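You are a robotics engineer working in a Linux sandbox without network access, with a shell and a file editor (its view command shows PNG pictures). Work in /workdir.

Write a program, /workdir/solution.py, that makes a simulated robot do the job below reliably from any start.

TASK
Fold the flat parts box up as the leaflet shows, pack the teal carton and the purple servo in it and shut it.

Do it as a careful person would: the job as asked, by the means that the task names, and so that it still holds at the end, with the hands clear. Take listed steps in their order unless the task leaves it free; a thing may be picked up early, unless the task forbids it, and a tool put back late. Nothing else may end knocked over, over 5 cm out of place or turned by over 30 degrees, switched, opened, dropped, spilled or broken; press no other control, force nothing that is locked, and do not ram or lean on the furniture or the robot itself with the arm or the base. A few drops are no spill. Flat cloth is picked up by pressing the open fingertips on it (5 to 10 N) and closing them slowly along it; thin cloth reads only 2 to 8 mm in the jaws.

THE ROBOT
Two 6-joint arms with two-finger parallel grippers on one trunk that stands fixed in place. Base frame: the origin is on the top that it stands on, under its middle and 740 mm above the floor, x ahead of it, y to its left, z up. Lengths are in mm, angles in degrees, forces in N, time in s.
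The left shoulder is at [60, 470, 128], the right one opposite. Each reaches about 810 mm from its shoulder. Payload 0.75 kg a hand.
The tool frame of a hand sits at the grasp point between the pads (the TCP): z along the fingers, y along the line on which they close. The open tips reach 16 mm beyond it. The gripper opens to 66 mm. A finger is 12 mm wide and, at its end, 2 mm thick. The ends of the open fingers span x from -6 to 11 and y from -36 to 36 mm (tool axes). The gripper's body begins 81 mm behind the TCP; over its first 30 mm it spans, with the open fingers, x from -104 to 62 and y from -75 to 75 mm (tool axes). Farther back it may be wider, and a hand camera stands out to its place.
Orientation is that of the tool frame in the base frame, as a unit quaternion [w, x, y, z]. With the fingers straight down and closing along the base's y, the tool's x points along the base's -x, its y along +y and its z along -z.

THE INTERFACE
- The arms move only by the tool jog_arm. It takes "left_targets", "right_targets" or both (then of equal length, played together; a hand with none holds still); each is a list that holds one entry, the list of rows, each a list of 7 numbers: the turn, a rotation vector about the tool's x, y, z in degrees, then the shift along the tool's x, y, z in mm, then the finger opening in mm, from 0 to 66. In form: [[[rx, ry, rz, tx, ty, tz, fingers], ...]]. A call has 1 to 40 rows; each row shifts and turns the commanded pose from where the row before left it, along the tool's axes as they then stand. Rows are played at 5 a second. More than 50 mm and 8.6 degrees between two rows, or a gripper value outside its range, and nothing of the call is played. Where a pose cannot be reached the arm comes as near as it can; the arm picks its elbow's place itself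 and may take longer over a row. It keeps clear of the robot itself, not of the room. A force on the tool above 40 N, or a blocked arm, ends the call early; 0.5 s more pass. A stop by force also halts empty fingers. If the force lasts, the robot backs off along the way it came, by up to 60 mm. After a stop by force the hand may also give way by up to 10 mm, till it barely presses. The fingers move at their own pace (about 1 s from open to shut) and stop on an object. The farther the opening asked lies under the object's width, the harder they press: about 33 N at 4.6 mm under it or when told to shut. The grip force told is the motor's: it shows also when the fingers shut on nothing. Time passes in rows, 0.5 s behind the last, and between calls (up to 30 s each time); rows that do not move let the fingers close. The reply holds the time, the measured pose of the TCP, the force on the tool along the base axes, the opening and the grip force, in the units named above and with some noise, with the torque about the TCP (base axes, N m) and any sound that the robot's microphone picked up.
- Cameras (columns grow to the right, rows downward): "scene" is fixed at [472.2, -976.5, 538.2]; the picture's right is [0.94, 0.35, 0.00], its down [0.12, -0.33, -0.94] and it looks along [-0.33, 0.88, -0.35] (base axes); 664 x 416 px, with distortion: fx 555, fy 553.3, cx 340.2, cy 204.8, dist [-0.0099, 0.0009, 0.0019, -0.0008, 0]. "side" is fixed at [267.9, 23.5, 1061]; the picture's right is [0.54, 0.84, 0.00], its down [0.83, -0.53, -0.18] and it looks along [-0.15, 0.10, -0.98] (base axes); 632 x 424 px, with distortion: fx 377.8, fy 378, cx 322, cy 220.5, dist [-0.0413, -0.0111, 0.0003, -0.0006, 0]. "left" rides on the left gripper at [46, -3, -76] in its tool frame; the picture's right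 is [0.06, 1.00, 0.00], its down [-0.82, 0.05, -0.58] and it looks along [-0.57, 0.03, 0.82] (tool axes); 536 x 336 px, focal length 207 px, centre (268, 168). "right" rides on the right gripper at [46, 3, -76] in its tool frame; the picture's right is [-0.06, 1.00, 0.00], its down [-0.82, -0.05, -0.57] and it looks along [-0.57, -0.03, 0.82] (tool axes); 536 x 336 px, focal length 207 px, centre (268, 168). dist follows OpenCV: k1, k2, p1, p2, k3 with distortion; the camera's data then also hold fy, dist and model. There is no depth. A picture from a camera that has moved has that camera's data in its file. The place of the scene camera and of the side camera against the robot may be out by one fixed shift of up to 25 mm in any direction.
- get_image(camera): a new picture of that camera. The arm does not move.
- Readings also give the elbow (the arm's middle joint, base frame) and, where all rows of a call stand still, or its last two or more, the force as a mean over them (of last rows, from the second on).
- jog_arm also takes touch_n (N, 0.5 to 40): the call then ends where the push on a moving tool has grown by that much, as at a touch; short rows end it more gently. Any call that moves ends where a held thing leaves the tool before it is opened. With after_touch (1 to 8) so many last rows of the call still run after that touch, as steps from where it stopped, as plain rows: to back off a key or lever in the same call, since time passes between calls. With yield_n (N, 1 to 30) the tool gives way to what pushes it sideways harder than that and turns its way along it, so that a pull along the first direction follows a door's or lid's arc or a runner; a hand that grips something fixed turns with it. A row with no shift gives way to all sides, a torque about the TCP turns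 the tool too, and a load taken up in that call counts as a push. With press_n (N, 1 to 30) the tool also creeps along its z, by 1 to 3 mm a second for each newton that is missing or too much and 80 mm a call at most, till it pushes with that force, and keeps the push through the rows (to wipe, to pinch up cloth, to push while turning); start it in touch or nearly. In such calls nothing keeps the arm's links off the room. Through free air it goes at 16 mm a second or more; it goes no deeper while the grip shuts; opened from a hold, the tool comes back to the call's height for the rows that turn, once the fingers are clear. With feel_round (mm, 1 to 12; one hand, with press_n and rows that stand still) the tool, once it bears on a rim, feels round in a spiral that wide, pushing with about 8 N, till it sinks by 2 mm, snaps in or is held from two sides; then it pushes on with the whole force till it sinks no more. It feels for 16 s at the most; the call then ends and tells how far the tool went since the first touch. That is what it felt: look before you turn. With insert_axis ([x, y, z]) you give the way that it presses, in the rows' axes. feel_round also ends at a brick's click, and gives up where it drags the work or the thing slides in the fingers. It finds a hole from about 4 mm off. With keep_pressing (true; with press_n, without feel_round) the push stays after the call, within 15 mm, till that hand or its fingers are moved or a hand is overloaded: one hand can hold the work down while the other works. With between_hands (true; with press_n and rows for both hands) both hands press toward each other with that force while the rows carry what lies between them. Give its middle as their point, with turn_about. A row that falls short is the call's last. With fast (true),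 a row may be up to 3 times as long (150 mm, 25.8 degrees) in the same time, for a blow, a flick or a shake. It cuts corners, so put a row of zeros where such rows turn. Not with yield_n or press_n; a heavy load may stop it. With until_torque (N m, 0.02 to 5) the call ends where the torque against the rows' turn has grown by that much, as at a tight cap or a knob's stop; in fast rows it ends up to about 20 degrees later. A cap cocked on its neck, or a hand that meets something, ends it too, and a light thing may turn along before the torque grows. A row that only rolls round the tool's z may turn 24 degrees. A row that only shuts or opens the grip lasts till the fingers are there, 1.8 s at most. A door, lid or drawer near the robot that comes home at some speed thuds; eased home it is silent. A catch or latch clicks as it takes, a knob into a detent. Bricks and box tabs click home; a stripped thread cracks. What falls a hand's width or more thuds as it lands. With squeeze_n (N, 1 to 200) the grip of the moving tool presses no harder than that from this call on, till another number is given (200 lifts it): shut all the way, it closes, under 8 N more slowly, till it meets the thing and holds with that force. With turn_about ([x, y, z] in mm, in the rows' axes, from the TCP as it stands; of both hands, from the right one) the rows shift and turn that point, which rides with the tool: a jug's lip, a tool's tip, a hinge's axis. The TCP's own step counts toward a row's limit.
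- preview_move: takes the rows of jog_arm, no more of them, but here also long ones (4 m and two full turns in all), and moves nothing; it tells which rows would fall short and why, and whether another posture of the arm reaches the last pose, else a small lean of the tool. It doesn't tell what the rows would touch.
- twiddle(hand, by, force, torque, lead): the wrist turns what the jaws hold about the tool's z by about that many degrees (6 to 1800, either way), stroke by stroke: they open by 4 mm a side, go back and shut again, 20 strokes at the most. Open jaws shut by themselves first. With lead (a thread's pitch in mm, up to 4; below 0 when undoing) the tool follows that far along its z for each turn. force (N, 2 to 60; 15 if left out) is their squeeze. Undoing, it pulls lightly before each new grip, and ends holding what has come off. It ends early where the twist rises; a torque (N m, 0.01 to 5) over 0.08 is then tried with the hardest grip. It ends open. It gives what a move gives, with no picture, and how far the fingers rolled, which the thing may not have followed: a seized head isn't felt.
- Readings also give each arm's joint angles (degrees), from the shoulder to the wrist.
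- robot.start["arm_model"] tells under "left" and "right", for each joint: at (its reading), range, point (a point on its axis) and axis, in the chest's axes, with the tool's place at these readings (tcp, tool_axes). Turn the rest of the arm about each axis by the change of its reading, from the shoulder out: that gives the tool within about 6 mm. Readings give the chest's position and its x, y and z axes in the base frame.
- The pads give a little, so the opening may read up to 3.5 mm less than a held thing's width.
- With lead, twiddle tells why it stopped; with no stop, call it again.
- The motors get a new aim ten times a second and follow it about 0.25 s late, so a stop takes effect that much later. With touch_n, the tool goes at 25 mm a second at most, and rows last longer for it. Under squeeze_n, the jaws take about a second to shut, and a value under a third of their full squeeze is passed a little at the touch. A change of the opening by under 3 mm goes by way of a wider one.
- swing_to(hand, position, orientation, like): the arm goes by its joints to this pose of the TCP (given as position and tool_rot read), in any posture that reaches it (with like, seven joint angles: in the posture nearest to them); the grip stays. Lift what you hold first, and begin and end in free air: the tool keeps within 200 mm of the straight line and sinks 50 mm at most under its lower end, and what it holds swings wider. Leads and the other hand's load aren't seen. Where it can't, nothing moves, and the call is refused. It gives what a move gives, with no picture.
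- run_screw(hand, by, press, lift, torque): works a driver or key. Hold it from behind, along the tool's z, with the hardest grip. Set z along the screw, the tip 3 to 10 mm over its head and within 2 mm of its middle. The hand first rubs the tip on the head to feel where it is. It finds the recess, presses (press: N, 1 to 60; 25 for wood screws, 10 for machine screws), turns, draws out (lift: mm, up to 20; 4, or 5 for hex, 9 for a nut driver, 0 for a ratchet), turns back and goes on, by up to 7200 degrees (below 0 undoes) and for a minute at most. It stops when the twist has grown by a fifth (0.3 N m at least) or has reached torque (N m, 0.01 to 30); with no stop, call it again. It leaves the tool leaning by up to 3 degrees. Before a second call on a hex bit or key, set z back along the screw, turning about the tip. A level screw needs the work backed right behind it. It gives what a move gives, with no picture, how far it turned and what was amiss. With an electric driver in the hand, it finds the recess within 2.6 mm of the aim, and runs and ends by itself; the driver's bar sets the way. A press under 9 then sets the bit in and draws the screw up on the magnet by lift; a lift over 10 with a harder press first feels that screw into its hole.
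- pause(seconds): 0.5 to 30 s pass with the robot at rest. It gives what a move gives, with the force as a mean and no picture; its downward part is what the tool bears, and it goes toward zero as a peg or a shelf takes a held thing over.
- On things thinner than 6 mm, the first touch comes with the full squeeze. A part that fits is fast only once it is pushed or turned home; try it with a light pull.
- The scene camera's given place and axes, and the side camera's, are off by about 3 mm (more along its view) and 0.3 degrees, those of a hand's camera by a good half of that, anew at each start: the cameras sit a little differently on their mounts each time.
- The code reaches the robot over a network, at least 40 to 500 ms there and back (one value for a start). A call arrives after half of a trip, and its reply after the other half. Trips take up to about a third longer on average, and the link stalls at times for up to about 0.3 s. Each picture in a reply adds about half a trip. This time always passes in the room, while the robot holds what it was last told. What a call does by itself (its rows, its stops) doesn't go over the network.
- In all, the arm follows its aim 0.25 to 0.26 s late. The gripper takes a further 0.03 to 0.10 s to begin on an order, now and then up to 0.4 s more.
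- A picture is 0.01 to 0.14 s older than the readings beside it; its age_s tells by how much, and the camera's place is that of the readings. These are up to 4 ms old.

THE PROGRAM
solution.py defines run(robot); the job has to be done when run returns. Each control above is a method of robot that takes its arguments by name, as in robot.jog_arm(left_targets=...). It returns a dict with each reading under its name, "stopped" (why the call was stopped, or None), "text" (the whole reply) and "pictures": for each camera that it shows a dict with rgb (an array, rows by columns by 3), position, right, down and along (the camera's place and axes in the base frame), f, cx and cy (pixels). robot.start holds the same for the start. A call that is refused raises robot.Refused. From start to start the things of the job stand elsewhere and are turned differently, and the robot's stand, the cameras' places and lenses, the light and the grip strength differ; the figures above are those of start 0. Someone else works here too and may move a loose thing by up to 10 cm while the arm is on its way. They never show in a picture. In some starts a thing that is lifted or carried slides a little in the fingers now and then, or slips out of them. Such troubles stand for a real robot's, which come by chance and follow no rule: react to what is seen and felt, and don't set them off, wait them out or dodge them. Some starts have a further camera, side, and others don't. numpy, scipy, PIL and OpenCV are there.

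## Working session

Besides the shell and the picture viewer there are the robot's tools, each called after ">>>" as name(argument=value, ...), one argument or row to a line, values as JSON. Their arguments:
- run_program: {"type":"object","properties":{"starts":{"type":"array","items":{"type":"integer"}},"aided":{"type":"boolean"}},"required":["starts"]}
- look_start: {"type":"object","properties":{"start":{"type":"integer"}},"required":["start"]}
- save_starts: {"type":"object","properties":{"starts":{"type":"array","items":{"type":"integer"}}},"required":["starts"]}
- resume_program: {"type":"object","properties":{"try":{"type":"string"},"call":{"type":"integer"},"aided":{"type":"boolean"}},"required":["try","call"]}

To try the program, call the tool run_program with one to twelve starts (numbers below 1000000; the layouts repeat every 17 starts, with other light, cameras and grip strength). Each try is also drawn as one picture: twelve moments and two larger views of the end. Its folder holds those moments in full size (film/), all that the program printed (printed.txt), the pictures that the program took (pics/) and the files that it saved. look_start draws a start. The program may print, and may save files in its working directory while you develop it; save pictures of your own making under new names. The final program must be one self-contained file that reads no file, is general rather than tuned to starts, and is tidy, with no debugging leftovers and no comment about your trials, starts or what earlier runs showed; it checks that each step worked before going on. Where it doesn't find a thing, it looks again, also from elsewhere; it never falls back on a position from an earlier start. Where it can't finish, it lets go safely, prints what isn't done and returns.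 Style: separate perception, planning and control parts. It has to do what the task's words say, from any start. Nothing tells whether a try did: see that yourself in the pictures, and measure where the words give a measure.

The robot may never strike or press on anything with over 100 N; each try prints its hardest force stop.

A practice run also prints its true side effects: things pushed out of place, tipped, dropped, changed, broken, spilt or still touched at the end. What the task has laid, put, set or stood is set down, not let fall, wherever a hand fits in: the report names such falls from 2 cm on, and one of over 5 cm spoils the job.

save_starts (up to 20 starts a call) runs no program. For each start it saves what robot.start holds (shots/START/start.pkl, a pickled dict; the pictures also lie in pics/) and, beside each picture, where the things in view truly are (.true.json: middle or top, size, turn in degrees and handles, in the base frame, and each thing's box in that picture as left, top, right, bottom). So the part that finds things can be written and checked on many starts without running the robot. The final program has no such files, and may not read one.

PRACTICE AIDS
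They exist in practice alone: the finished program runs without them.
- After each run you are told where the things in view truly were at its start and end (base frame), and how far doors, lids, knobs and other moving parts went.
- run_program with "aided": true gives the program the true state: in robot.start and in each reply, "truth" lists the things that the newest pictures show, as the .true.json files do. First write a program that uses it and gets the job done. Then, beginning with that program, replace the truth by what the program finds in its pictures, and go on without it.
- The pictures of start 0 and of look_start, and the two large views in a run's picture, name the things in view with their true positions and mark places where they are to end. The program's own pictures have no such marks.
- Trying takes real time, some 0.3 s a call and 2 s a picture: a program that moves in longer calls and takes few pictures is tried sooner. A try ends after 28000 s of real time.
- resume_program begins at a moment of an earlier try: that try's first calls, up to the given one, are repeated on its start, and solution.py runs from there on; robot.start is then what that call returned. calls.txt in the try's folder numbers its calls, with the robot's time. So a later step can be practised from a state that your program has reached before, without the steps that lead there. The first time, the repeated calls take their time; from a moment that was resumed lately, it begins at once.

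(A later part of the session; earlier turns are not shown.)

>>> run_program(
  starts=[109,110,94,102,112,113,114,116],
  aided=true,
)

```text
start 109: the program ran to its end; ended at 908 s after 588 calls; force stops 4, the hardest at 47 N; side effects: tee basket white is still touched; picture: runs/085_start109/film.png
truly, at the start (base frame, mm): flat parts box middle [85.0, -232.0, 2.0], turned 166.0 degrees; teal carton middle [14.0, 109.0, 8.0], turned -81.0 degrees; flat parts box inside top [85.0, -234.0, 3.0], turned 166.0 degrees; purple servo middle [157.0, 245.0, 10.0], turned -11.0 degrees; box leaflet middle [411.0, -149.0, 133.0], turned -88.0 degrees; flat parts box inner wall middle [129.0, -63.0, 2.0], turned to -0.0 degrees (shut 90.0, open 0.0); flat parts box left front ear middle [229.0, -158.0, 2.0], turned to -0.0 degrees (shut 90.0, open 0.0); flat parts box wall top middle [121.0, -94.0, 2.0], turned to -0.0 degrees (shut 90.0, open 0.0); red t-shirt middle [337.0, 247.0, 40.0]; flat parts box front wall middle [113.0, -125.0, 2.0], turned to -0.0 degrees (shut 90.0, open 0.0); flat parts box left side middle [202.0, -263.0, 2.0], turned to -0.0 degrees (shut 90.0, open 0.0); white basket middle [325.0, 265.0, 30.0], turned -90.0 degrees; flat parts box left back ear middle [175.0, -367.0, 2.0], turned to 0.0 degrees (shut 90.0, open 0.0); flat parts box right front ear middle [-4.0, -98.0, 2.0], turned to -0.0 degrees (shut 90.0, open 0.0); flat parts box left lid wing middle [136.0, -473.0, 2.0], turned to 0.0 degrees (shut 90.0, open 0.0); flat parts box back wall middle [58.0, -340.0, 2.0], turned to -0.0 degrees (shut 90.0, open 0.0)
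truly, at the end (base frame, mm): flat parts box middle [179.0, 4.0, 2.0], turned 176.0 degrees; teal carton middle [145.0, 21.0, 11.0], turned -6.0 degrees; flat parts box inside top [179.0, 3.0, 3.0], turned 176.0 degrees; purple servo middle [223.0, 12.0, 13.0], turned -6.0 degrees; flat parts box wall top middle [184.0, 83.0, 60.0], turned to 81.9 degrees (shut 90.0, open 0.0); flat parts box front wall middle [184.0, 86.0, 31.0], turned to 89.6 degrees (shut 90.0, open 0.0); flat parts box inner wall middle [184.0, 79.0, 32.0], turned to 97.3 degrees (shut 90.0, open 0.0); flat parts box lid middle [170.0, -141.0, 111.0], turned to 40.1 degrees (shut 90.0, open 0.0); flat parts box left front ear middle [245.0, 79.0, 30.0], turned to 89.6 degrees (shut 90.0, open 0.0); flat parts box back wall middle [172.0, -100.0, 19.0], turned to 36.8 degrees (shut 90.0, open 0.0); flat parts box right front ear middle [122.0, 87.0, 30.0], turned to 89.6 degrees (shut 90.0, open 0.0); flat parts box right lid wing middle [88.0, -115.0, 119.0], turned to 98.8 degrees (shut 90.0, open 0.0); flat parts box right back ear middle [112.0, -69.0, 30.0], turned to 91.1 degrees (shut 90.0, open 0.0); flat parts box left back ear middle [235.0, -78.0, 30.0], turned to 89.1 degrees (shut 90.0, open 0.0); flat parts box left lid wing middle [256.0, -125.0, 119.0], turned to 94.3 degrees (shut 90.0, open 0.0); flat parts box left side middle [270.0, -2.0, 31.0], turned to 91.2 degrees (shut 90.0, open 0.0)
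truly, parts that move: flat parts box inner wall turns from 90 (shut) to 0 (open) degrees: -0 at the start, -0 to 108.6 on the way, 97.3 at the end; flat parts box left front ear turns from 90 (shut) to 0 (open) degrees: -0 at the start, -78.8 to 151.8 on the way, 89.6 at the end; flat parts box wall top turns from 90 (shut) to 0 (open) degrees: -0 at the start, -0 to 97.4 on the way, 81.9 at the end; flat parts box front wall turns from 90 (shut) to 0 (open) degrees: -0 at the start, -0.1 to 90.5 on the way, 89.6 at the end; flat parts box left side turns from 90 (shut) to 0 (open) degrees: -0 at the start, -0 to 161.8 on the way, 91.2 at the end; flat parts box left back ear turns from 90 (shut) to 0 (open) degrees: 0 at the start, -78.9 to 162.3 on the way, 89.1 at the end; flat parts box right front ear turns from 90 (shut) to 0 (open) degrees: -0 at the start, -37.2 to 156.6 on the way, 89.6 at the end; flat parts box left lid wing turns from 90 (shut) to 0 (open) degrees: 0 at the start, 0 to 166.7 on the way, 94.3 at the end

start 110: the program ran to its end; ended at 1053 s after 632 calls; force stops 2, the hardest at 47 N; side effects: none; picture: runs/085_start110/film.png
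truly, at the start (base frame, mm): flat parts box middle [158.0, -139.0, 2.0], turned 165.0 degrees; teal carton middle [0.0, 168.0, 8.0], turned 103.0 degrees; flat parts box inside top [158.0, -140.0, 3.0], turned 165.0 degrees; purple servo middle [161.0, 150.0, 10.0], turned -47.0 degrees; box leaflet middle [460.0, -190.0, 133.0], turned -84.0 degrees; flat parts box left side middle [275.0, -169.0, 2.0], turned to 0.0 degrees (shut 90.0, open 0.0); flat parts box left front ear middle [302.0, -65.0, 2.0], turned to -0.0 degrees (shut 90.0, open 0.0); red t-shirt middle [337.0, 247.0, 40.0]; flat parts box left back ear middle [248.0, -273.0, 2.0], turned to 0.0 degrees (shut 90.0, open 0.0); white basket middle [325.0, 265.0, 30.0], turned -90.0 degrees; flat parts box front wall middle [186.0, -32.0, 2.0], turned to -0.0 degrees (shut 90.0, open 0.0); flat parts box wall top middle [194.0, 0.0, 2.0], turned to -0.0 degrees (shut 90.0, open 0.0); flat parts box inner wall middle [202.0, 31.0, 2.0], turned to -0.0 degrees (shut 90.0, open 0.0); flat parts box back wall middle [130.0, -246.0, 2.0], turned to -0.0 degrees (shut 90.0, open 0.0); flat parts box left lid wing middle [209.0, -379.0, 2.0], turned to 0.0 degrees (shut 90.0, open 0.0); flat parts box right side middle [42.0, -108.0, 2.0], turned to -0.0 degrees (shut 90.0, open 0.0)
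truly, at the end (base frame, mm): flat parts box middle [174.0, 21.0, 2.0], turned -179.0 degrees; teal carton middle [140.0, 26.0, 11.0], turned -177.0 degrees; flat parts box inside top [174.0, 19.0, 3.0], turned -179.0 degrees; purple servo middle [219.0, 35.0, 13.0], turned 4.0 degrees; flat parts box wall top middle [172.0, 100.0, 60.0], turned to 83.9 degrees (shut 90.0, open 0.0); flat parts box front wall middle [172.0, 103.0, 31.0], turned to 89.5 degrees (shut 90.0, open 0.0); flat parts box lid flap middle [172.0, 91.0, 34.0], turned to 87.2 degrees (shut 90.0, open 0.0); flat parts box inner wall middle [172.0, 96.0, 32.0], turned to 95.4 degrees (shut 90.0, open 0.0); flat parts box right front ear middle [110.0, 98.0, 31.0], turned to 89.6 degrees (shut 90.0, open 0.0); flat parts box left front ear middle [234.0, 101.0, 30.0], turned to 89.6 degrees (shut 90.0, open 0.0); flat parts box lid middle [174.0, 14.0, 59.0], turned to 92.6 degrees (shut 90.0, open 0.0); flat parts box back wall middle [175.0, -62.0, 31.0], turned to 87.9 degrees (shut 90.0, open 0.0); flat parts box right lid wing middle [87.0, 16.0, 36.0], turned to 89.7 degrees (shut 90.0, open 0.0); flat parts box right side middle [82.0, 19.0, 31.0], turned to 89.3 degrees (shut 90.0, open 0.0); flat parts box left back ear middle [237.0, -56.0, 30.0], turned to 89.5 degrees (shut 90.0, open 0.0); flat parts box left lid wing middle [260.0, 19.0, 36.0], turned to 91.4 degrees (shut 90.0, open 0.0)
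truly, parts that move: flat parts box left side turns from 90 (shut) to 0 (open) degrees: 0 at the start, 0 to 160.8 on the way, 91 at the end; flat parts box left front ear turns from 90 (shut) to 0 (open) degrees: -0 at the start, -77.5 to 150.4 on the way, 89.6 at the end; flat parts box left back ear turns from 90 (shut) to 0 (open) degrees: 0 at the start, -77.5 to 163.5 on the way, 89.5 at the end; flat parts box front wall turns from 90 (shut) to 0 (open) degrees: -0 at the start, -0 to 90.5 on the way, 89.5 at the end; flat parts box wall top turns from 90 (shut) to 0 (open) degrees: -0 at the start, -0 to 98.1 on the way, 83.9 at the end; flat parts box inner wall turns from 90 (shut) to 0 (open) degrees: -0 at the start, -0 to 108.4 on the way, 95.4 at the end; flat parts box back wall turns from 90 (shut) to 0 (open) degrees: -0 at the start, -2.5 to 91.1 on the way, 87.9 at the end; flat parts box left lid wing turns from 90 (shut) to 0 (open) degrees: 0 at the start, 0 to 162 on the way, 91.4 at the end

start 94: the program ran to its end; ended at 899 s after 552 calls; force stops 1, the hardest at 47 N; side effects: none; picture: runs/085_start94/film.png
truly, at the start (base frame, mm): flat parts box middle [96.0, -182.0, 2.0], turned 155.0 degrees; teal carton middle [53.0, 169.0, 8.0], turned -158.0 degrees; flat parts box inside top [95.0, -184.0, 3.0], turned 155.0 degrees; purple servo middle [104.0, 89.0, 10.0], turned 180.0 degrees; box leaflet middle [445.0, -191.0, 133.0], turned -86.0 degrees; flat parts box left back ear middle [159.0, -331.0, 2.0], turned to 0.0 degrees (shut 90.0, open 0.0); flat parts box left side middle [205.0, -234.0, 2.0], turned to -0.0 degrees (shut 90.0, open 0.0); flat parts box left lid wing middle [101.0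, -428.0, 2.0], turned to 0.0 degrees (shut 90.0, open 0.0); red t-shirt middle [337.0, 197.0, 40.0]; white basket middle [325.0, 215.0, 30.0], turned -90.0 degrees; flat parts box left front ear middle [251.0, -137.0, 2.0], turned to -0.0 degrees (shut 90.0, open 0.0); flat parts box back wall middle [48.0, -283.0, 2.0], turned to -0.0 degrees (shut 90.0, open 0.0); flat parts box lid middle [3.0, -378.0, 2.0], turned to -0.0 degrees (shut 90.0, open 0.0); folded blue t-shirt middle [320.0, -728.0, 31.0], turned -89.0 degrees; flat parts box front wall middle [143.0, -82.0, 2.0], turned to -0.0 degrees (shut 90.0, open 0.0); folded blue t-shirt middle [329.0, -723.0, 10.0], turned -91.0 degrees
truly, at the end (base frame, mm): flat parts box middle [169.0, -18.0, 2.0], turned 178.0 degrees; teal carton middle [134.0, -10.0, 11.0], turned -2.0 degrees; flat parts box inside top [168.0, -20.0, 3.0], turned 178.0 degrees; purple servo middle [210.0, -18.0, 13.0], turned 179.0 degrees; flat parts box wall top middle [171.0, 61.0, 60.0], turned to 82.2 degrees (shut 90.0, open 0.0); flat parts box front wall middle [171.0, 64.0, 31.0], turned to 89.6 degrees (shut 90.0, open 0.0); flat parts box inner wall middle [171.0, 57.0, 32.0], turned to 97.0 degrees (shut 90.0, open 0.0); flat parts box lid flap middle [171.0, 52.0, 33.0], turned to 86.9 degrees (shut 90.0, open 0.0); flat parts box lid middle [168.0, -25.0, 58.0], turned to 93.0 degrees (shut 90.0, open 0.0); flat parts box left front ear middle [232.0, 59.0, 30.0], turned to 89.6 degrees (shut 90.0, open 0.0); flat parts box right lid wing middle [83.0, -19.0, 36.0], turned to 92.8 degrees (shut 90.0, open 0.0); flat parts box right side middle [77.0, -15.0, 31.0], turned to 89.7 degrees (shut 90.0, open 0.0); flat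 parts box left lid wing middle [253.0, -25.0, 36.0], turned to 96.3 degrees (shut 90.0, open 0.0); flat parts box left side middle [259.0, -21.0, 31.0], turned to 91.2 degrees (shut 90.0, open 0.0); flat parts box back wall middle [166.0, -101.0, 31.0], turned to 87.9 degrees (shut 90.0, open 0.0); flat parts box right back ear middle [104.0, -94.0, 31.0], turned to 89.6 degrees (shut 90.0, open 0.0)
truly, parts that move: flat parts box left back ear turns from 90 (shut) to 0 (open) degrees: 0 at the start, -78.2 to 161 on the way, 89.5 at the end; flat parts box left side turns from 90 (shut) to 0 (open) degrees: -0 at the start, -0 to 161 on the way, 91.2 at the end; flat parts box left lid wing turns from 90 (shut) to 0 (open) degrees: 0 at the start, -0.1 to 165.4 on the way, 96.3 at the end; flat parts box left front ear turns from 90 (shut) to 0 (open) degrees: -0 at the start, -78.2 to 153.5 on the way, 89.6 at the end; flat parts box back wall turns from 90 (shut) to 0 (open) degrees: -0 at the start, -2.9 to 90.5 on the way, 87.9 at the end; flat parts box lid turns from 90 (shut) to 0 (open) degrees: -0 at the start, -0.8 to 97.3 on the way, 93 at the end; flat parts box front wall turns from 90 (shut) to 0 (open) degrees: -0 at the start, -0.1 to 91 on the way, 89.6 at the end; flat parts box right side turns from 90 (shut) to 0 (open) degrees: -0 at the start, -0 to 154.5 on the way, 89.7 at the end

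start 102: the program ran to its end; ended at 963 s after 592 calls; force stops 2, the hardest at 43 N; side effects: none; picture: runs/085_start102/film.png
truly, at the start (base frame, mm): flat parts box middle [27.0, 209.0, 2.0], turned -16.0 degrees; teal carton middle [113.0, -177.0, 8.0], turned -47.0 degrees; flat parts box inside top [28.0, 210.0, 3.0], turned -16.0 degrees; purple servo middle [115.0, -29.0, 10.0], turned -61.0 degrees; flat parts box right lid wing middle [192.0, 391.0, 2.0], turned to 0.0 degrees (shut 90.0, open 0.0); flat parts box right back ear middle [172.0, 280.0, 2.0], turned to 0.0 degrees (shut 90.0, open 0.0); flat parts box lid flap middle [113.0, 514.0, 2.0], turned to 0.0 degrees (shut 90.0, open 0.0); flat parts box lid middle [86.0, 417.0, 2.0], turned to 0.0 degrees (shut 90.0, open 0.0); flat parts box back wall middle [57.0, 315.0, 2.0], turned to -0.0 degrees (shut 90.0, open 0.0); flat parts box right side middle [144.0, 176.0, 2.0], turned to -0.0 degrees (shut 90.0, open 0.0)
truly, at the end (base frame, mm): flat parts box middle [168.0, -3.0, 2.0], turned -6.0 degrees; teal carton middle [135.0, -7.0, 11.0], turned 175.0 degrees; flat parts box inside top [168.0, -1.0, 3.0], turned -6.0 degrees; purple servo middle [211.0, -17.0, 13.0], turned 176.0 degrees; flat parts box wall top middle [160.0, -81.0, 60.0], turned to 80.6 degrees (shut 90.0, open 0.0); flat parts box lid flap middle [161.0, -72.0, 37.0], turned to 88.2 degrees (shut 90.0, open 0.0); flat parts box front wall middle [159.0, -84.0, 31.0], turned to 89.6 degrees (shut 90.0, open 0.0); flat parts box inner wall middle [160.0, -77.0, 32.0], turned to 98.6 degrees (shut 90.0, open 0.0); flat parts box left front ear middle [98.0, -74.0, 31.0],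 turned to 89.6 degrees (shut 90.0, open 0.0); flat parts box right front ear middle [221.0, -87.0, 30.0], turned to 89.6 degrees (shut 90.0, open 0.0); flat parts box lid middle [168.0, 4.0, 60.0], turned to 91.5 degrees (shut 90.0, open 0.0); flat parts box back wall middle [176.0, 80.0, 31.0], turned to 87.8 degrees (shut 90.0, open 0.0); flat parts box left back ear middle [114.0, 82.0, 31.0], turned to 89.6 degrees (shut 90.0, open 0.0); flat parts box right back ear middle [237.0, 69.0, 30.0], turned to 89.5 degrees (shut 90.0, open 0.0); flat parts box left lid wing middle [83.0, 10.0, 38.0], turned to 93.7 degrees (shut 90.0, open 0.0); flat parts box right lid wing middle [253.0, -8.0, 38.0], turned to 94.1 degrees (shut 90.0, open 0.0)
truly, parts that move: flat parts box right lid wing turns from 90 (shut) to 0 (open) degrees: 0 at the start, -0.9 to 166 on the way, 94.1 at the end; flat parts box right back ear turns from 90 (shut) to 0 (open) degrees: 0 at the start, -77.8 to 157.6 on the way, 89.5 at the end; flat parts box lid flap turns from 90 (shut) to 0 (open) degrees: 0 at the start, -38.4 to 125.5 on the way, 88.2 at the end; flat parts box lid turns from 90 (shut) to 0 (open) degrees: 0 at the start, -0.8 to 91.5 on the way, 91.5 at the end; flat parts box back wall turns from 90 (shut) to 0 (open) degrees: -0 at the start, -3.5 to 90.5 on the way, 87.8 at the end; flat parts box right side turns from 90 (shut) to 0 (open) degrees: -0 at the start, -0 to 160.9 on the way, 91.1 at the end; flat parts box right front ear turns from 90 (shut) to 0 (open) degrees: -0 at the start, -77.8 to 150.2 on the way, 89.6 at the end; flat parts box front wall turns from 90 (shut) to 0 (open) degrees: -0 at the start, -0 to 90.7 on the way, 89.6 at the end

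start 112: the program ran to its end; ended at 746 s after 464 calls; force stops 1, the hardest at 45 N; side effects: spare servo was dropped, not set down; purple servo was let fall 6 cm into its place; picture: runs/085_start112/film.png
truly, at the start (base frame, mm): flat parts box middle [100.0, -156.0, 2.0], turned -177.0 degrees; teal carton middle [80.0, 209.0, 8.0], turned -31.0 degrees; flat parts box inside top [100.0, -157.0, 3.0], turned -177.0 degrees; purple servo middle [123.0, 84.0, 10.0], turned -149.0 degrees; red t-shirt middle [337.0, 247.0, 40.0]; box leaflet middle [481.0, -187.0, 133.0], turned -102.0 degrees; white basket middle [325.0, 265.0, 30.0], turned -90.0 degrees; flat parts box left side middle [220.0, -150.0, 2.0], turned to 0.0 degrees (shut 90.0, open 0.0); flat parts box left back ear middle [225.0, -258.0, 2.0], turned to 0.0 degrees (shut 90.0, open 0.0); flat parts box left front ear middle [216.0, -43.0, 2.0], turned to -0.0 degrees (shut 90.0, open 0.0); flat parts box left lid wing middle [219.0, -370.0, 2.0], turned to 0.0 degrees (shut 90.0, open 0.0); flat parts box back wall middle [105.0, -266.0, 2.0], turned to -0.0 degrees (shut 90.0, open 0.0); flat parts box inner wall middle [92.0, 19.0, 2.0], turned to -0.0 degrees (shut 90.0, open 0.0); flat parts box wall top middle [94.0, -13.0, 2.0], turned to -0.0 degrees (shut 90.0, open 0.0); flat parts box front wall middle [95.0, -45.0, 2.0], turned to -0.0 degrees (shut 90.0, open 0.0); flat parts box lid middle [109.0, -372.0, 2.0], turned to 0.0 degrees (shut 90.0, open 0.0)
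truly, at the end (base frame, mm): flat parts box middle [260.0, -170.0, 2.0], turned 178.0 degrees; teal carton middle [228.0, -154.0, 11.0], turned -5.0 degrees; flat parts box inside top [260.0, -172.0, 3.0], turned 178.0 degrees; purple servo middle [302.0, -46.0, 10.0], turned -175.0 degrees; flat parts box wall top middle [263.0, -91.0, 60.0], turned to 82.0 degrees (shut 90.0, open 0.0); flat parts box front wall middle [263.0, -88.0, 31.0], turned to 89.6 degrees (shut 90.0, open 0.0); flat parts box inner wall middle [262.0, -95.0, 32.0], turned to 97.2 degrees (shut 90.0, open 0.0); flat parts box right front ear middle [200.0, -90.0, 31.0], turned to 89.6 degrees (shut 90.0, open 0.0); flat parts box lid flap middle [257.0, -280.0, 222.0], turned to -5.2 degrees (shut 90.0, open 0.0); flat parts box left front ear middle [324.0, -93.0, 30.0], turned to 89.6 degrees (shut 90.0, open 0.0); flat parts box right side middle [168.0, -167.0, 31.0], turned to 89.3 degrees (shut 90.0, open 0.0); flat parts box right lid wing middle [172.0, -260.0, 123.0], turned to 93.7 degrees (shut 90.0, open 0.0); flat parts box left side middle [351.0, -173.0, 31.0], turned to 91.2 degrees (shut 90.0, open 0.0); flat parts box lid middle [257.0, -285.0, 121.0], turned to 46.4 degrees (shut 90.0, open 0.0); flat parts box right back ear middle [195.0, -243.0, 31.0], turned to 95.7 degrees (shut 90.0, open 0.0); flat parts box left back ear middle [319.0, -249.0, 30.0], turned to 92.0 degrees (shut 90.0, open 0.0)
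truly, parts that move: flat parts box left side turns from 90 (shut) to 0 (open) degrees: 0 at the start, 0 to 162.1 on the way, 91.2 at the end; flat parts box left back ear turns from 90 (shut) to 0 (open) degrees: 0 at the start, -78.9 to 166.5 on the way, 92 at the end; flat parts box left front ear turns from 90 (shut) to 0 (open) degrees: -0 at the start, -78.8 to 151.7 on the way, 89.6 at the end; flat parts box left lid wing turns from 90 (shut) to 0 (open) degrees: 0 at the start, 0 to 161.5 on the way, 86.2 at the end; flat parts box back wall turns from 90 (shut) to 0 (open) degrees: -0 at the start, -2.9 to 90.5 on the way, 46.1 at the end; flat parts box inner wall turns from 90 (shut) to 0 (open) degrees: -0 at the start, -0 to 109.6 on the way, 97.2 at the end; flat parts box wall top turns from 90 (shut) to 0 (open) degrees: -0 at the start, -0 to 97.1 on the way, 82 at the end; flat parts box front wall turns from 90 (shut) to 0 (open) degrees: -0 at the start, -0 to 90.5 on the way, 89.6 at the end

start 113: the program ran to its end; ended at 951 s after 598 calls; force stops 6, the hardest at 47 N; side effects: none; picture: runs/085_start113/film.png
truly, at the start (base frame, mm): flat parts box middle [43.0, -183.0, 2.0], turned 154.0 degrees; teal carton middle [48.0, 259.0, 8.0], turned -149.0 degrees; flat parts box inside top [42.0, -184.0, 3.0], turned 154.0 degrees; purple servo middle [77.0, 79.0, 10.0], turned 63.0 degrees; box leaflet middle [411.0, -232.0, 133.0], turned -102.0 degrees; flat parts box left back ear middle [104.0, -332.0, 2.0], turned to 0.0 degrees (shut 90.0, open 0.0); red t-shirt middle [287.0, 197.0, 40.0]; white basket middle [275.0, 215.0, 30.0], turned -90.0 degrees; flat parts box left side middle [151.0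, -236.0, 2.0], turned to -0.0 degrees (shut 90.0, open 0.0); folded blue t-shirt middle [270.0, -728.0, 31.0], turned -89.0 degrees; flat parts box left lid wing middle [44.0, -428.0, 2.0], turned to 0.0 degrees (shut 90.0, open 0.0); folded blue t-shirt middle [278.0, -723.0, 10.0], turned -91.0 degrees; teal t-shirt middle [508.0, -737.0, 40.0]; flat parts box left front ear middle [199.0, -139.0, 2.0], turned to -0.0 degrees (shut 90.0, open 0.0)
truly, at the end (base frame, mm): flat parts box middle [185.0, 11.0, 2.0], turned 170.0 degrees; teal carton middle [156.0, 34.0, 11.0], turned -11.0 degrees; flat parts box inside top [185.0, 10.0, 3.0], turned 170.0 degrees; flat parts box wall top middle [198.0, 89.0, 60.0], turned to 83.6 degrees (shut 90.0, open 0.0); flat parts box front wall middle [199.0, 92.0, 31.0], turned to 89.6 degrees (shut 90.0, open 0.0); flat parts box inner wall middle [198.0, 85.0, 32.0], turned to 95.6 degrees (shut 90.0, open 0.0); flat parts box lid flap middle [197.0, 81.0, 28.0], turned to 85.4 degrees (shut 90.0, open 0.0); flat parts box left front ear middle [259.0, 78.0, 30.0], turned to 89.6 degrees (shut 90.0, open 0.0); flat parts box right front ear middle [137.0, 99.0, 31.0], turned to 89.6 degrees (shut 90.0, open 0.0); red t-shirt middle [278.0, 222.0, 37.0]; flat parts box lid middle [184.0, 4.0, 56.0], turned to 94.5 degrees (shut 90.0, open 0.0); flat parts box left lid wing middle [269.0, -8.0, 34.0], turned to 93.8 degrees (shut 90.0, open 0.0); flat parts box left side middle [275.0, -4.0, 31.0], turned to 91.2 degrees (shut 90.0, open 0.0); white basket middle [263.0, 255.0, 30.0], turned -94.0 degrees; flat parts box right lid wing middle [100.0, 21.0, 34.0], turned to 94.8 degrees (shut 90.0, open 0.0); flat parts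 box right side middle [95.0, 27.0, 31.0], turned to 89.7 degrees (shut 90.0, open 0.0)
truly, parts that move: flat parts box left back ear turns from 90 (shut) to 0 (open) degrees: 0 at the start, -78.8 to 167.3 on the way, 89.6 at the end; flat parts box left side turns from 90 (shut) to 0 (open) degrees: -0 at the start, -0 to 161.2 on the way, 91.2 at the end; flat parts box left lid wing turns from 90 (shut) to 0 (open) degrees: 0 at the start, -0.1 to 162.2 on the way, 93.8 at the end; flat parts box left front ear turns from 90 (shut) to 0 (open) degrees: -0 at the start, -78.8 to 153.8 on the way, 89.6 at the end; flat parts box back wall turns from 90 (shut) to 0 (open) degrees: -0 at the start, -3.7 to 90.4 on the way, 88 at the end; flat parts box front wall turns from 90 (shut) to 0 (open) degrees: -0 at the start, -0.1 to 90.6 on the way, 89.6 at the end; flat parts box wall top turns from 90 (shut) to 0 (open) degrees: -0 at the start, -0 to 97.5 on the way, 83.6 at the end; flat parts box lid turns from 90 (shut) to 0 (open) degrees: -0 at the start, -2.8 to 94.5 on the way, 94.5 at the end

start 114: the program ran to its end; ended at 732 s after 490 calls; force stops 3, the hardest at 46 N; side effects: post box right side is still touched; picture: runs/085_start114/film.png
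truly, at the start (base frame, mm): flat parts box middle [150.0, -128.0, 2.0], turned 172.0 degrees; teal carton middle [18.0, 239.0, 8.0], turned 15.0 degrees; flat parts box inside top [150.0, -130.0, 3.0], turned 172.0 degrees; purple servo middle [119.0, 213.0, 10.0], turned -28.0 degrees; red t-shirt middle [337.0, 247.0, 40.0]; flat parts box left front ear middle [285.0, -39.0, 2.0], turned to -0.0 degrees (shut 90.0, open 0.0); white basket middle [325.0, 265.0, 30.0], turned -90.0 degrees; flat parts box left side middle [270.0, -146.0, 2.0], turned to 0.0 degrees (shut 90.0, open 0.0); box leaflet middle [475.0, -232.0, 133.0], turned -89.0 degrees; flat parts box front wall middle [167.0, -19.0, 2.0], turned to -0.0 degrees (shut 90.0, open 0.0); flat parts box wall top middle [171.0, 13.0, 2.0], turned to -0.0 degrees (shut 90.0, open 0.0); flat parts box left back ear middle [254.0, -252.0, 2.0], turned to 0.0 degrees (shut 90.0, open 0.0); flat parts box inner wall middle [176.0, 45.0, 2.0], turned to -0.0 degrees (shut 90.0, open 0.0); flat parts box back wall middle [134.0, -238.0, 2.0], turned to -0.0 degrees (shut 90.0, open 0.0); flat parts box right front ear middle [47.0, -4.0, 2.0], turned to -0.0 degrees (shut 90.0, open 0.0); flat parts box left lid wing middle [227.0, -362.0, 2.0], turned to 0.0 degrees (shut 90.0, open 0.0)
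truly, at the end (base frame, mm): flat parts box middle [155.0, -116.0, 2.0], turned 179.0 degrees; teal carton middle [18.0, 239.0, 8.0], turned 15.0 degrees; flat parts box inside top [155.0, -117.0, 3.0], turned 179.0 degrees; purple servo middle [119.0, 213.0, 10.0], turned -28.0 degrees; flat parts box right side middle [63.0, -114.0, 31.0], turned to 89.1 degrees (shut 90.0, open 0.0); flat parts box inner wall middle [157.0, 19.0, 73.0], turned to 0.3 degrees (shut 90.0, open 0.0); flat parts box right back ear middle [92.0, -195.0, 31.0], turned to 85.3 degrees (shut 90.0, open 0.0); flat parts box wall top middle [157.0, 12.0, 42.0], turned to 38.4 degrees (shut 90.0, open 0.0); flat parts box front wall middle [156.0, -11.0, 20.0], turned to 39.0 degrees (shut 90.0, open 0.0); flat parts box left front ear middle [217.0, -37.0, 30.0], turned to 88.6 degrees (shut 90.0, open 0.0); flat parts box right front ear middle [94.0, -34.0, 31.0], turned to 85.2 degrees (shut 90.0, open 0.0); flat parts box back wall middle [154.0, -226.0, 2.0], turned to -0.0 degrees (shut 90.0, open 0.0); flat parts box left side middle [246.0, -117.0, 31.0], turned to 91.9 degrees (shut 90.0, open 0.0); flat parts box left back ear middle [215.0, -196.0, 30.0], turned to 86.6 degrees (shut 90.0, open 0.0); flat parts box right lid wing middle [43.0, -334.0, 2.0], turned to 0.0 degrees (shut 90.0, open 0.0); flat parts box lid middle [153.0, -332.0, 2.0], turned to 0.0 degrees (shut 90.0, open 0.0)
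truly, parts that move: flat parts box left front ear turns from 90 (shut) to 0 (open) degrees: -0 at the start, -75.4 to 156.7 on the way, 88.6 at the end; flat parts box left side turns from 90 (shut) to 0 (open) degrees: 0 at the start, 0 to 160.1 on the way, 91.9 at the end; flat parts box front wall turns from 90 (shut) to 0 (open) degrees: -0 at the start, -0 to 90.8 on the way, 39 at the end; flat parts box wall top turns from 90 (shut) to 0 (open) degrees: -0 at the start, -0 to 79.9 on the way, 38.4 at the end; flat parts box left back ear turns from 90 (shut) to 0 (open) degrees: 0 at the start, -75.4 to 156.1 on the way, 86.6 at the end; flat parts box inner wall turns from 90 (shut) to 0 (open) degrees: -0 at the start, -0.7 to 13.1 on the way, 0.3 at the end; flat parts box back wall turns from 90 (shut) to 0 (open) degrees: -0 at the start, -2.8 to 0.2 on the way, -0 at the end; flat parts box right front ear turns from 90 (shut) to 0 (open) degrees: -0 at the start, -42 to 150.1 on the way, 85.2 at the end

start 116: the program ran to its end; ended at 921 s after 472 calls; force stops 0; side effects: none; picture: runs/085_start116/film.png
truly, at the start (base frame, mm): flat parts box middle [39.0, 161.0, 2.0], turned -5.0 degrees; teal carton middle [147.0, -150.0, 8.0], turned -164.0 degrees; flat parts box inside top [39.0, 163.0, 3.0], turned -5.0 degrees; purple servo middle [22.0, -170.0, 10.0], turned 24.0 degrees; flat parts box right lid wing middle [166.0, 371.0, 2.0], turned to 0.0 degrees (shut 90.0, open 0.0); flat parts box right back ear middle [168.0, 258.0, 2.0], turned to 0.0 degrees (shut 90.0, open 0.0)
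truly, at the end (base frame, mm): flat parts box middle [192.0, -4.0, 2.0], turned 8.0 degrees; teal carton middle [159.0, -27.0, 11.0], turned -171.0 degrees; flat parts box inside top [191.0, -3.0, 3.0], turned 8.0 degrees; purple servo middle [245.0, -9.0, 13.0], turned -84.0 degrees; flat parts box wall top middle [203.0, -82.0, 60.0], turned to 80.9 degrees (shut 90.0, open 0.0); flat parts box front wall middle [203.0, -85.0, 31.0], turned to 89.6 degrees (shut 90.0, open 0.0); flat parts box lid flap middle [201.0, -74.0, 34.0], turned to 87.5 degrees (shut 90.0, open 0.0); flat parts box inner wall middle [202.0, -78.0, 32.0], turned to 98.3 degrees (shut 90.0, open 0.0); flat parts box left front ear middle [141.0, -91.0, 31.0], turned to 89.6 degrees (shut 90.0, open 0.0); flat parts box right front ear middle [264.0, -73.0, 30.0], turned to 89.6 degrees (shut 90.0, open 0.0); flat parts box lid middle [191.0, 3.0, 59.0], turned to 92.3 degrees (shut 90.0, open 0.0); flat parts box back wall middle [180.0, 78.0, 31.0], turned to 87.8 degrees (shut 90.0, open 0.0); flat parts box right back ear middle [241.0, 82.0, 30.0], turned to 89.5 degrees (shut 90.0, open 0.0); flat parts box left back ear middle [119.0, 64.0, 31.0], turned to 89.7 degrees (shut 90.0, open 0.0); flat parts box left lid wing middle [105.0, -13.0, 37.0], turned to 89.4 degrees (shut 90.0, open 0.0); flat parts box left side middle [101.0, -17.0, 31.0], turned to 89.3 degrees (shut 90.0, open 0.0)
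truly, parts that move: flat parts box right lid wing turns from 90 (shut) to 0 (open) degrees: 0 at the start, 0 to 167.9 on the way, 95.2 at the end; flat parts box right back ear turns from 90 (shut) to 0 (open) degrees: 0 at the start, -64.9 to 157.3 on the way, 89.5 at the end; flat parts box inner wall turns from 90 (shut) to 0 (open) degrees: -0 at the start, -0 to 106.8 on the way, 98.3 at the end; flat parts box wall top turns from 90 (shut) to 0 (open) degrees: -0 at the start, -0 to 97.3 on the way, 80.9 at the end; flat parts box right front ear turns from 90 (shut) to 0 (open) degrees: -0 at the start, -64.2 to 160 on the way, 89.6 at the end; flat parts box front wall turns from 90 (shut) to 0 (open) degrees: -0 at the start, -0 to 91 on the way, 89.6 at the end; flat parts box left front ear turns from 90 (shut) to 0 (open) degrees: -0 at the start, -51.2 to 157.2 on the way, 89.6 at the end; flat parts box back wall turns from 90 (shut) to 0 (open) degrees: -0 at the start, -3.4 to 90.5 on the way, 87.8 at the end
```

```bash
cd /workdir; cat > dev/O <<'E'
#!/bin/bash
cd /workdir; for r in runs/$1*; do echo ${r#runs/} $(grep "==" $r/log.txt | awk '{printf "%s ", $5}'); grep "UNF\|SNAG" $r/log.txt; done
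E
chmod +x dev/O; dev/O 085; W=160 dev/C 085_start109 bend_flap | grep -v "choose\|hardest" | sed 's/ w[-+]=[0-9/]*//g' | head -30;  W=160 dev/C 085_start114 advance | grep -v "choose\|hardest" | head -30; W=160 dev/C 085_start112 pack | grep -v "choose\|hardest" | head -40
```

```text
085_start102 t0 t7 t38 t300 t342 t434 t479 t496 t542 t590 t638 t784 t840 t888 t909 t942 t961
085_start109 t0 t7 t35 t290 t325 t389 t431 t448 t494 t539 t585 t803 t858 t904
UNFINISHED the left hand was held up on its way
085_start110 t0 t7 t20 t293 t331 t402 t449 t467 t516 t565 t613 t779 t837 t886 t908 t1029 t1050
085_start112 t0 t7 t42 t199 t234 t294 t335 t351 t397 t442 t487 t676
  SNAG the left hand was held up on its way
  SNAG the left hand could not get to its place
  SNAG the left hand could not get to its place
  SNAG the left hand could not get to its place
  SNAG the left hand could not get to its place
  SNAG the left hand could not get to its place
UNFINISHED the purple servo is not packed: the left hand could not get to its place
085_start113 t0 t7 t43 t301 t340 t412 t458 t475 t521 t567 t615 t736 t800 t846 t869 t931 t950
085_start114 t0 t7 t13 t253 t294 t366 t414 t433
UNFINISHED the tabs of the inner wall are not home
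085_start116 t0 t8 t20 t197 t241 t322 t373 t393 t455 t509 t562 t694 t774 t826 t854 t894 t918
085_start94 t0 t7 t47 t284 t320 t390 t434 t451 t500 t546 t593 t714 t774 t820 t842 t876 t897
# 085_start109
== bend_flap call 561 t858
 L84l 117/221 (166 -11 179) T(169 -18 178) flap=0/6
 >back_u2058 t870 back=46 lid=41 flap=0 (1 145 51) F(3 7 -0) g36/0 lean(-0 51) T(170 -17 2 178 0)
 L85l 55/130 (166 -11 178) T(170 -17 178) back=47/40 flap=0/5
 >twist_2090 t880 back=48 lid=40 flap=0 (-0 158 213) F(2 -14 -3) g66/0 lean(-2 -35) T(170 -16 2 178 0)
 >twist_2092 t882 back=42 lid=47 flap=37 (3 130 193) F(-5 20 6) g2/30 lean(-3 -34) T(172 -13 2 177 0)
 >twist_2096 t887 back=22 lid=51 flap=114 (3 164 172) F(3 -19 10) g2/30 lean(-3 -77) T(187 4 2 177 0)
 L86l 108/195 (175 4 176) T(179 4 176) back=37/38 flap=64/70[4]
== lower_lid call 584 t904
 !587 stopped in row 1 (left hand): the force on the tool passed i
#587 lower_lid2143 F (-5 -98 66) lag(0 0 0) F(1 1 -2) g36 q(53 1 144 111 36 -148) stopped in row 1 (left hand): the force on the tool passed its limit a
UNFINISHED the left hand was held up on its way
 peek scene ('(179 4 2 176)', 0) top=82 front=90 inner=97 lid=40 back=37
# 085_start114
== advance call 255 t414
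 carried (-1 -13 22)
== tuck_inner_wall call 266 t433
 L41l 65/139 (159 -124 180) T(154 -114 -180)
 >tip_in1705 t453 front=90 top=62 inner=12 (-2 -64 65) F(2 -15 1) g51/0 lean(1 -17) T(155 -115 2 180 0)
 !282 stopped in row 4 (left hand): the force on the tool passed i
#282 tip_inner_wall1706 F (-1 -59 64) lag(0 0 0) F(-1 -0 2) g50 q(78 27 82 6 55 77) stopped in row 4 (left hand): the force on the tool passed its limit a
 !284 stopped in row 4 (left hand): the force on the tool passed i
#284 tip_inner_wall1706 F (-3 -61 63) lag(0 0 0) F(1 -6 0) g43 q(77 27 81 6 57 77) stopped in row 4 (left hand): the force on the tool passed its limit a
 >tip_in1707 t460 front=90 top=67 inner=10 (-3 -61 63) F(1 -6 0) g43/0 lean(1 -14) T(156 -116 2 179 0)
 !287 stopped in row 5 (left hand): the force on the tool passed i
#287 close_double_wall1730 F (-2 -61 62) lag(0 0 0) F(3 -7 -1) g38 q(78 32 72 4 68 78) stopped in row 5 (left hand): the force on the tool passed its limit a
 >close_1731 t467 front=89 top=74 inner=13 (-1 -61 61) F(5 -21 28) g38/0 lean(0 -5) T(156 -117 2 179 0)
 C42l (155 -125 178) T(156 -117 179) front=51/70 top=44/35 inner=1/68
 L43l 37/102 (156 -126 178) T(155 -115 180) front=44/70 top=44/35 inner=2/69
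 >tip_in1705 t489 front=39 top=38 inner=0 (1 -58 53) F(3 -12 -1) g42/0 lean(-0 -15) T(155 -115 2 179 0)
 >tip_in1707 t493 front=39 top=38 inner=0 (1 -69 28) F(3 -14 -0) g36/0 lean(-0 -8) T(155 -115 2 179 0)
 >close_1731 t498 front=39 top=38 inner=0 (-0 -71 21) F(1 -6 2) g38/0 lean(0 -1) T(155 -115 2 179 0)
 >pinch_1718 t500 front=34 top=42 inner=0 (2 -78 8) F(-4 18 -1) g0/22 lean(-0 1) T(155 -115 2 179 0)
 >pinch_1722 t502 front=30 top=34 inner=-0 (3 -86 7) F(-5 17 -3) g0/22 lean(-0 -4) T(155 -115 2 179 0)
 >pinch_1722 t503 front=27 top=32 inner=-1 (2 -85 9) F(-4 16 -4) g0/22 lean(0 -9) T(155 -115 2 179 0)
 >pinch_1722 t506 front=38 top=34 inner=-1 (1 -85 19) F(3 -15 -0) g0/22 lean(-0 3) T(155 -115 2 179 0)
 >pinch_1722 t508 front=26 top=37 inner=0 (2 -86 10) F(-4 15 -2) g0/22 lean(0 -8) T(155 -115 2 179 0)
 >pinch_1722 t510 front=38 top=37 inner=0 (1 -85 18) F(3 -16 -0) g0/22 lean(-0 4) T(155 -115 2 179 0)
 >close_1736 t512 front=38 top=37 inner=0 (1 -85 18) F(3 -14 -0) g0/22 lean(-0 4) T(155 -115 2 179 0)
 C44l (151 -118 178) T(155 -114 180) front=38/90 top=37/80 inner=0/100
 L45l 63/169 (151 -118 178) T(155 -114 180) front=38/90 top=37/80 inner=0/100
 >seat_t1764 t534 front=39 top=37 inner=0 (-3 -75 52) F(-3 5 26) g66/0 lean(1 -12) T(154 -115 2 180 0)
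 L46l 56/150 (152 -119 178) T(155 -115 180) front=39/90 top=37/80 inner=0/100
# 085_start112
== pack call 407 t676
 spot teal carton ('(78 212 -30)', 0.78) ['(80 209 8 -31 0)']
 spot teal carton ('(78 212 -30)', 0.79) ['(80 209 8 -31 0)']
 touch 3
 L62l 47/90 (174 -14 180) T(175 -18 180) flap=-5/-0 w+=94/89
 set down (138 -2 7) (-0 0 6)
 L63l 62/118 (174 -15 180) T(174 -22 180) flap=-5/-0 w+=94/89
 spot teal carton ('(142 -1 -3)', 0.81) ['(143 -9 11 -3 0)']
 spot purple servo ('(21 304 98)', 0.54) ['(15 301 10 98 0)']
 spot purple servo ('(19 303 96)', 0.62) ['(15 301 10 98 0)']
 touch 4
 L66l 27/56 (229 -110 177) T(232 -117 179) flap=-5/-0 w+=94/89
#440 pack_item1365 F (2 -51 62) lag(0 0 0) F(4 -6 12) g35 q(71 62 15 4 108 67) left hand out of reach, approached as far as the arm can: row 4 (row 4: the arm i
 L67l 27/57 (256 -157 177) T(260 -168 178) lid=46/40 flap=-5/-0 w+=94/89
#442 pack_item1365 F (30 -100 62) lag(0 0 0) F(5 -7 13) g35 q(71 63 14 4 109 67) left hand out of reach, approached as far as the arm can: row 1 (row 1: the arm
 L68l 27/60 (256 -157 177) T(260 -169 178) lid=46/40 flap=-5/-0 w+=94/89
#444 pack_item1366 F (30 -100 62) lag(0 0 0) F(5 -7 12) g35 q(71 63 14 4 109 67) left hand out of reach, approached as far as the arm can: row 1 (row 1: the arm
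 SNAG the left hand was held up on its way
#445 set_down1120 F (30 -100 62) lag(0 0 0) F(4 -5 11) g35 q(71 64 13 4 110 67) left hand out of reach, approached as far as the arm can: row 2 (row 2: the arm 
 set down (231 -56 62) (-4 5 11)
#447 set_down1125 F (30 -100 62) lag(0 0 0) F(0 0 -0) g51 q(71 64 13 4 110 67) left hand out of reach, approached as far as the arm can: row 3 (row 3: the arm i
#450 pack_item1347 F (30 -101 63) lag(0 0 0) F(1 -1 1) g66 q(71 64 13 4 110 67) left hand out of reach, approached as far as the arm can: row 2 (row 2: the arm 
#451 pack_item1347 F (30 -101 63) lag(0 0 0) F(0 -3 0) g66 q(71 64 13 4 110 67) left hand out of reach, approached as far as the arm can: row 2 (row 2: the arm 
 SNAG the left hand could not get to its place
#453 pack_item1347 F (30 -100 63) lag(0 0 0) F(-1 -1 2) g66 q(71 64 12 4 110 67) left hand out of reach, approached as far as the arm can: row 2 (row 2: the arm
#454 pack_item1347 F (30 -100 63) lag(0 0 0) F(-0 -1 -0) g66 q(71 64 12 4 110 67) left hand out of reach, approached as far as the arm can: row 2 (row 2: the ar
 SNAG the left hand could not get to its place
#456 pack_item1347 F (30 -100 64) lag(0 0 0) F(1 -2 -0) g66 q(71 64 12 4 110 67) left hand out of reach, approached as far as the arm can: row 2 (row 2: the arm
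#457 pack_item1347 F (29 -100 64) lag(0 0 0) F(-0 -2 0) g66 q(71 64 12 4 110 67) left hand out of reach, approached as far as the arm can: row 2 (row 2: the arm
 SNAG the left hand could not get to its place
#459 pack_item1347 F (29 -99 66) lag(0 0 0) F(1 -2 1) g66 q(71 64 12 4 110 67) left hand out of reach, approached as far as the arm can: row 2 (row 2: the arm i
#460 pack_item1347 F (29 -99 66) lag(0 0 0) F(-0 -2 1) g66 q(71 64 12 3 110 67) left hand out of reach, approached as far as the arm can: row 2 (row 2: the arm 
 SNAG the left hand could not get to its place
#462 pack_item1347 F (29 -99 66) lag(0 0 0) F(0 -2 0) g66 q(71 64 12 3 110 67) left hand out of reach, approached as far as the arm can: row 2 (row 2: the arm i
#463 pack_item1347 F (29 -99 67) lag(0 0 0) F(0 -2 1) g66 q(71 64 12 3 110 67) left hand out of reach, approached as far as the arm can: row 2 (row 2: the arm i
 SNAG the left hand could not get to its place
UNFINISHED the purple servo is not packed: the left hand could not get to its place
 peek scene ('(260 -170 2 178)', 0) top=82 front=90 inner=97 flap=-5 w+=94 lid=46
```

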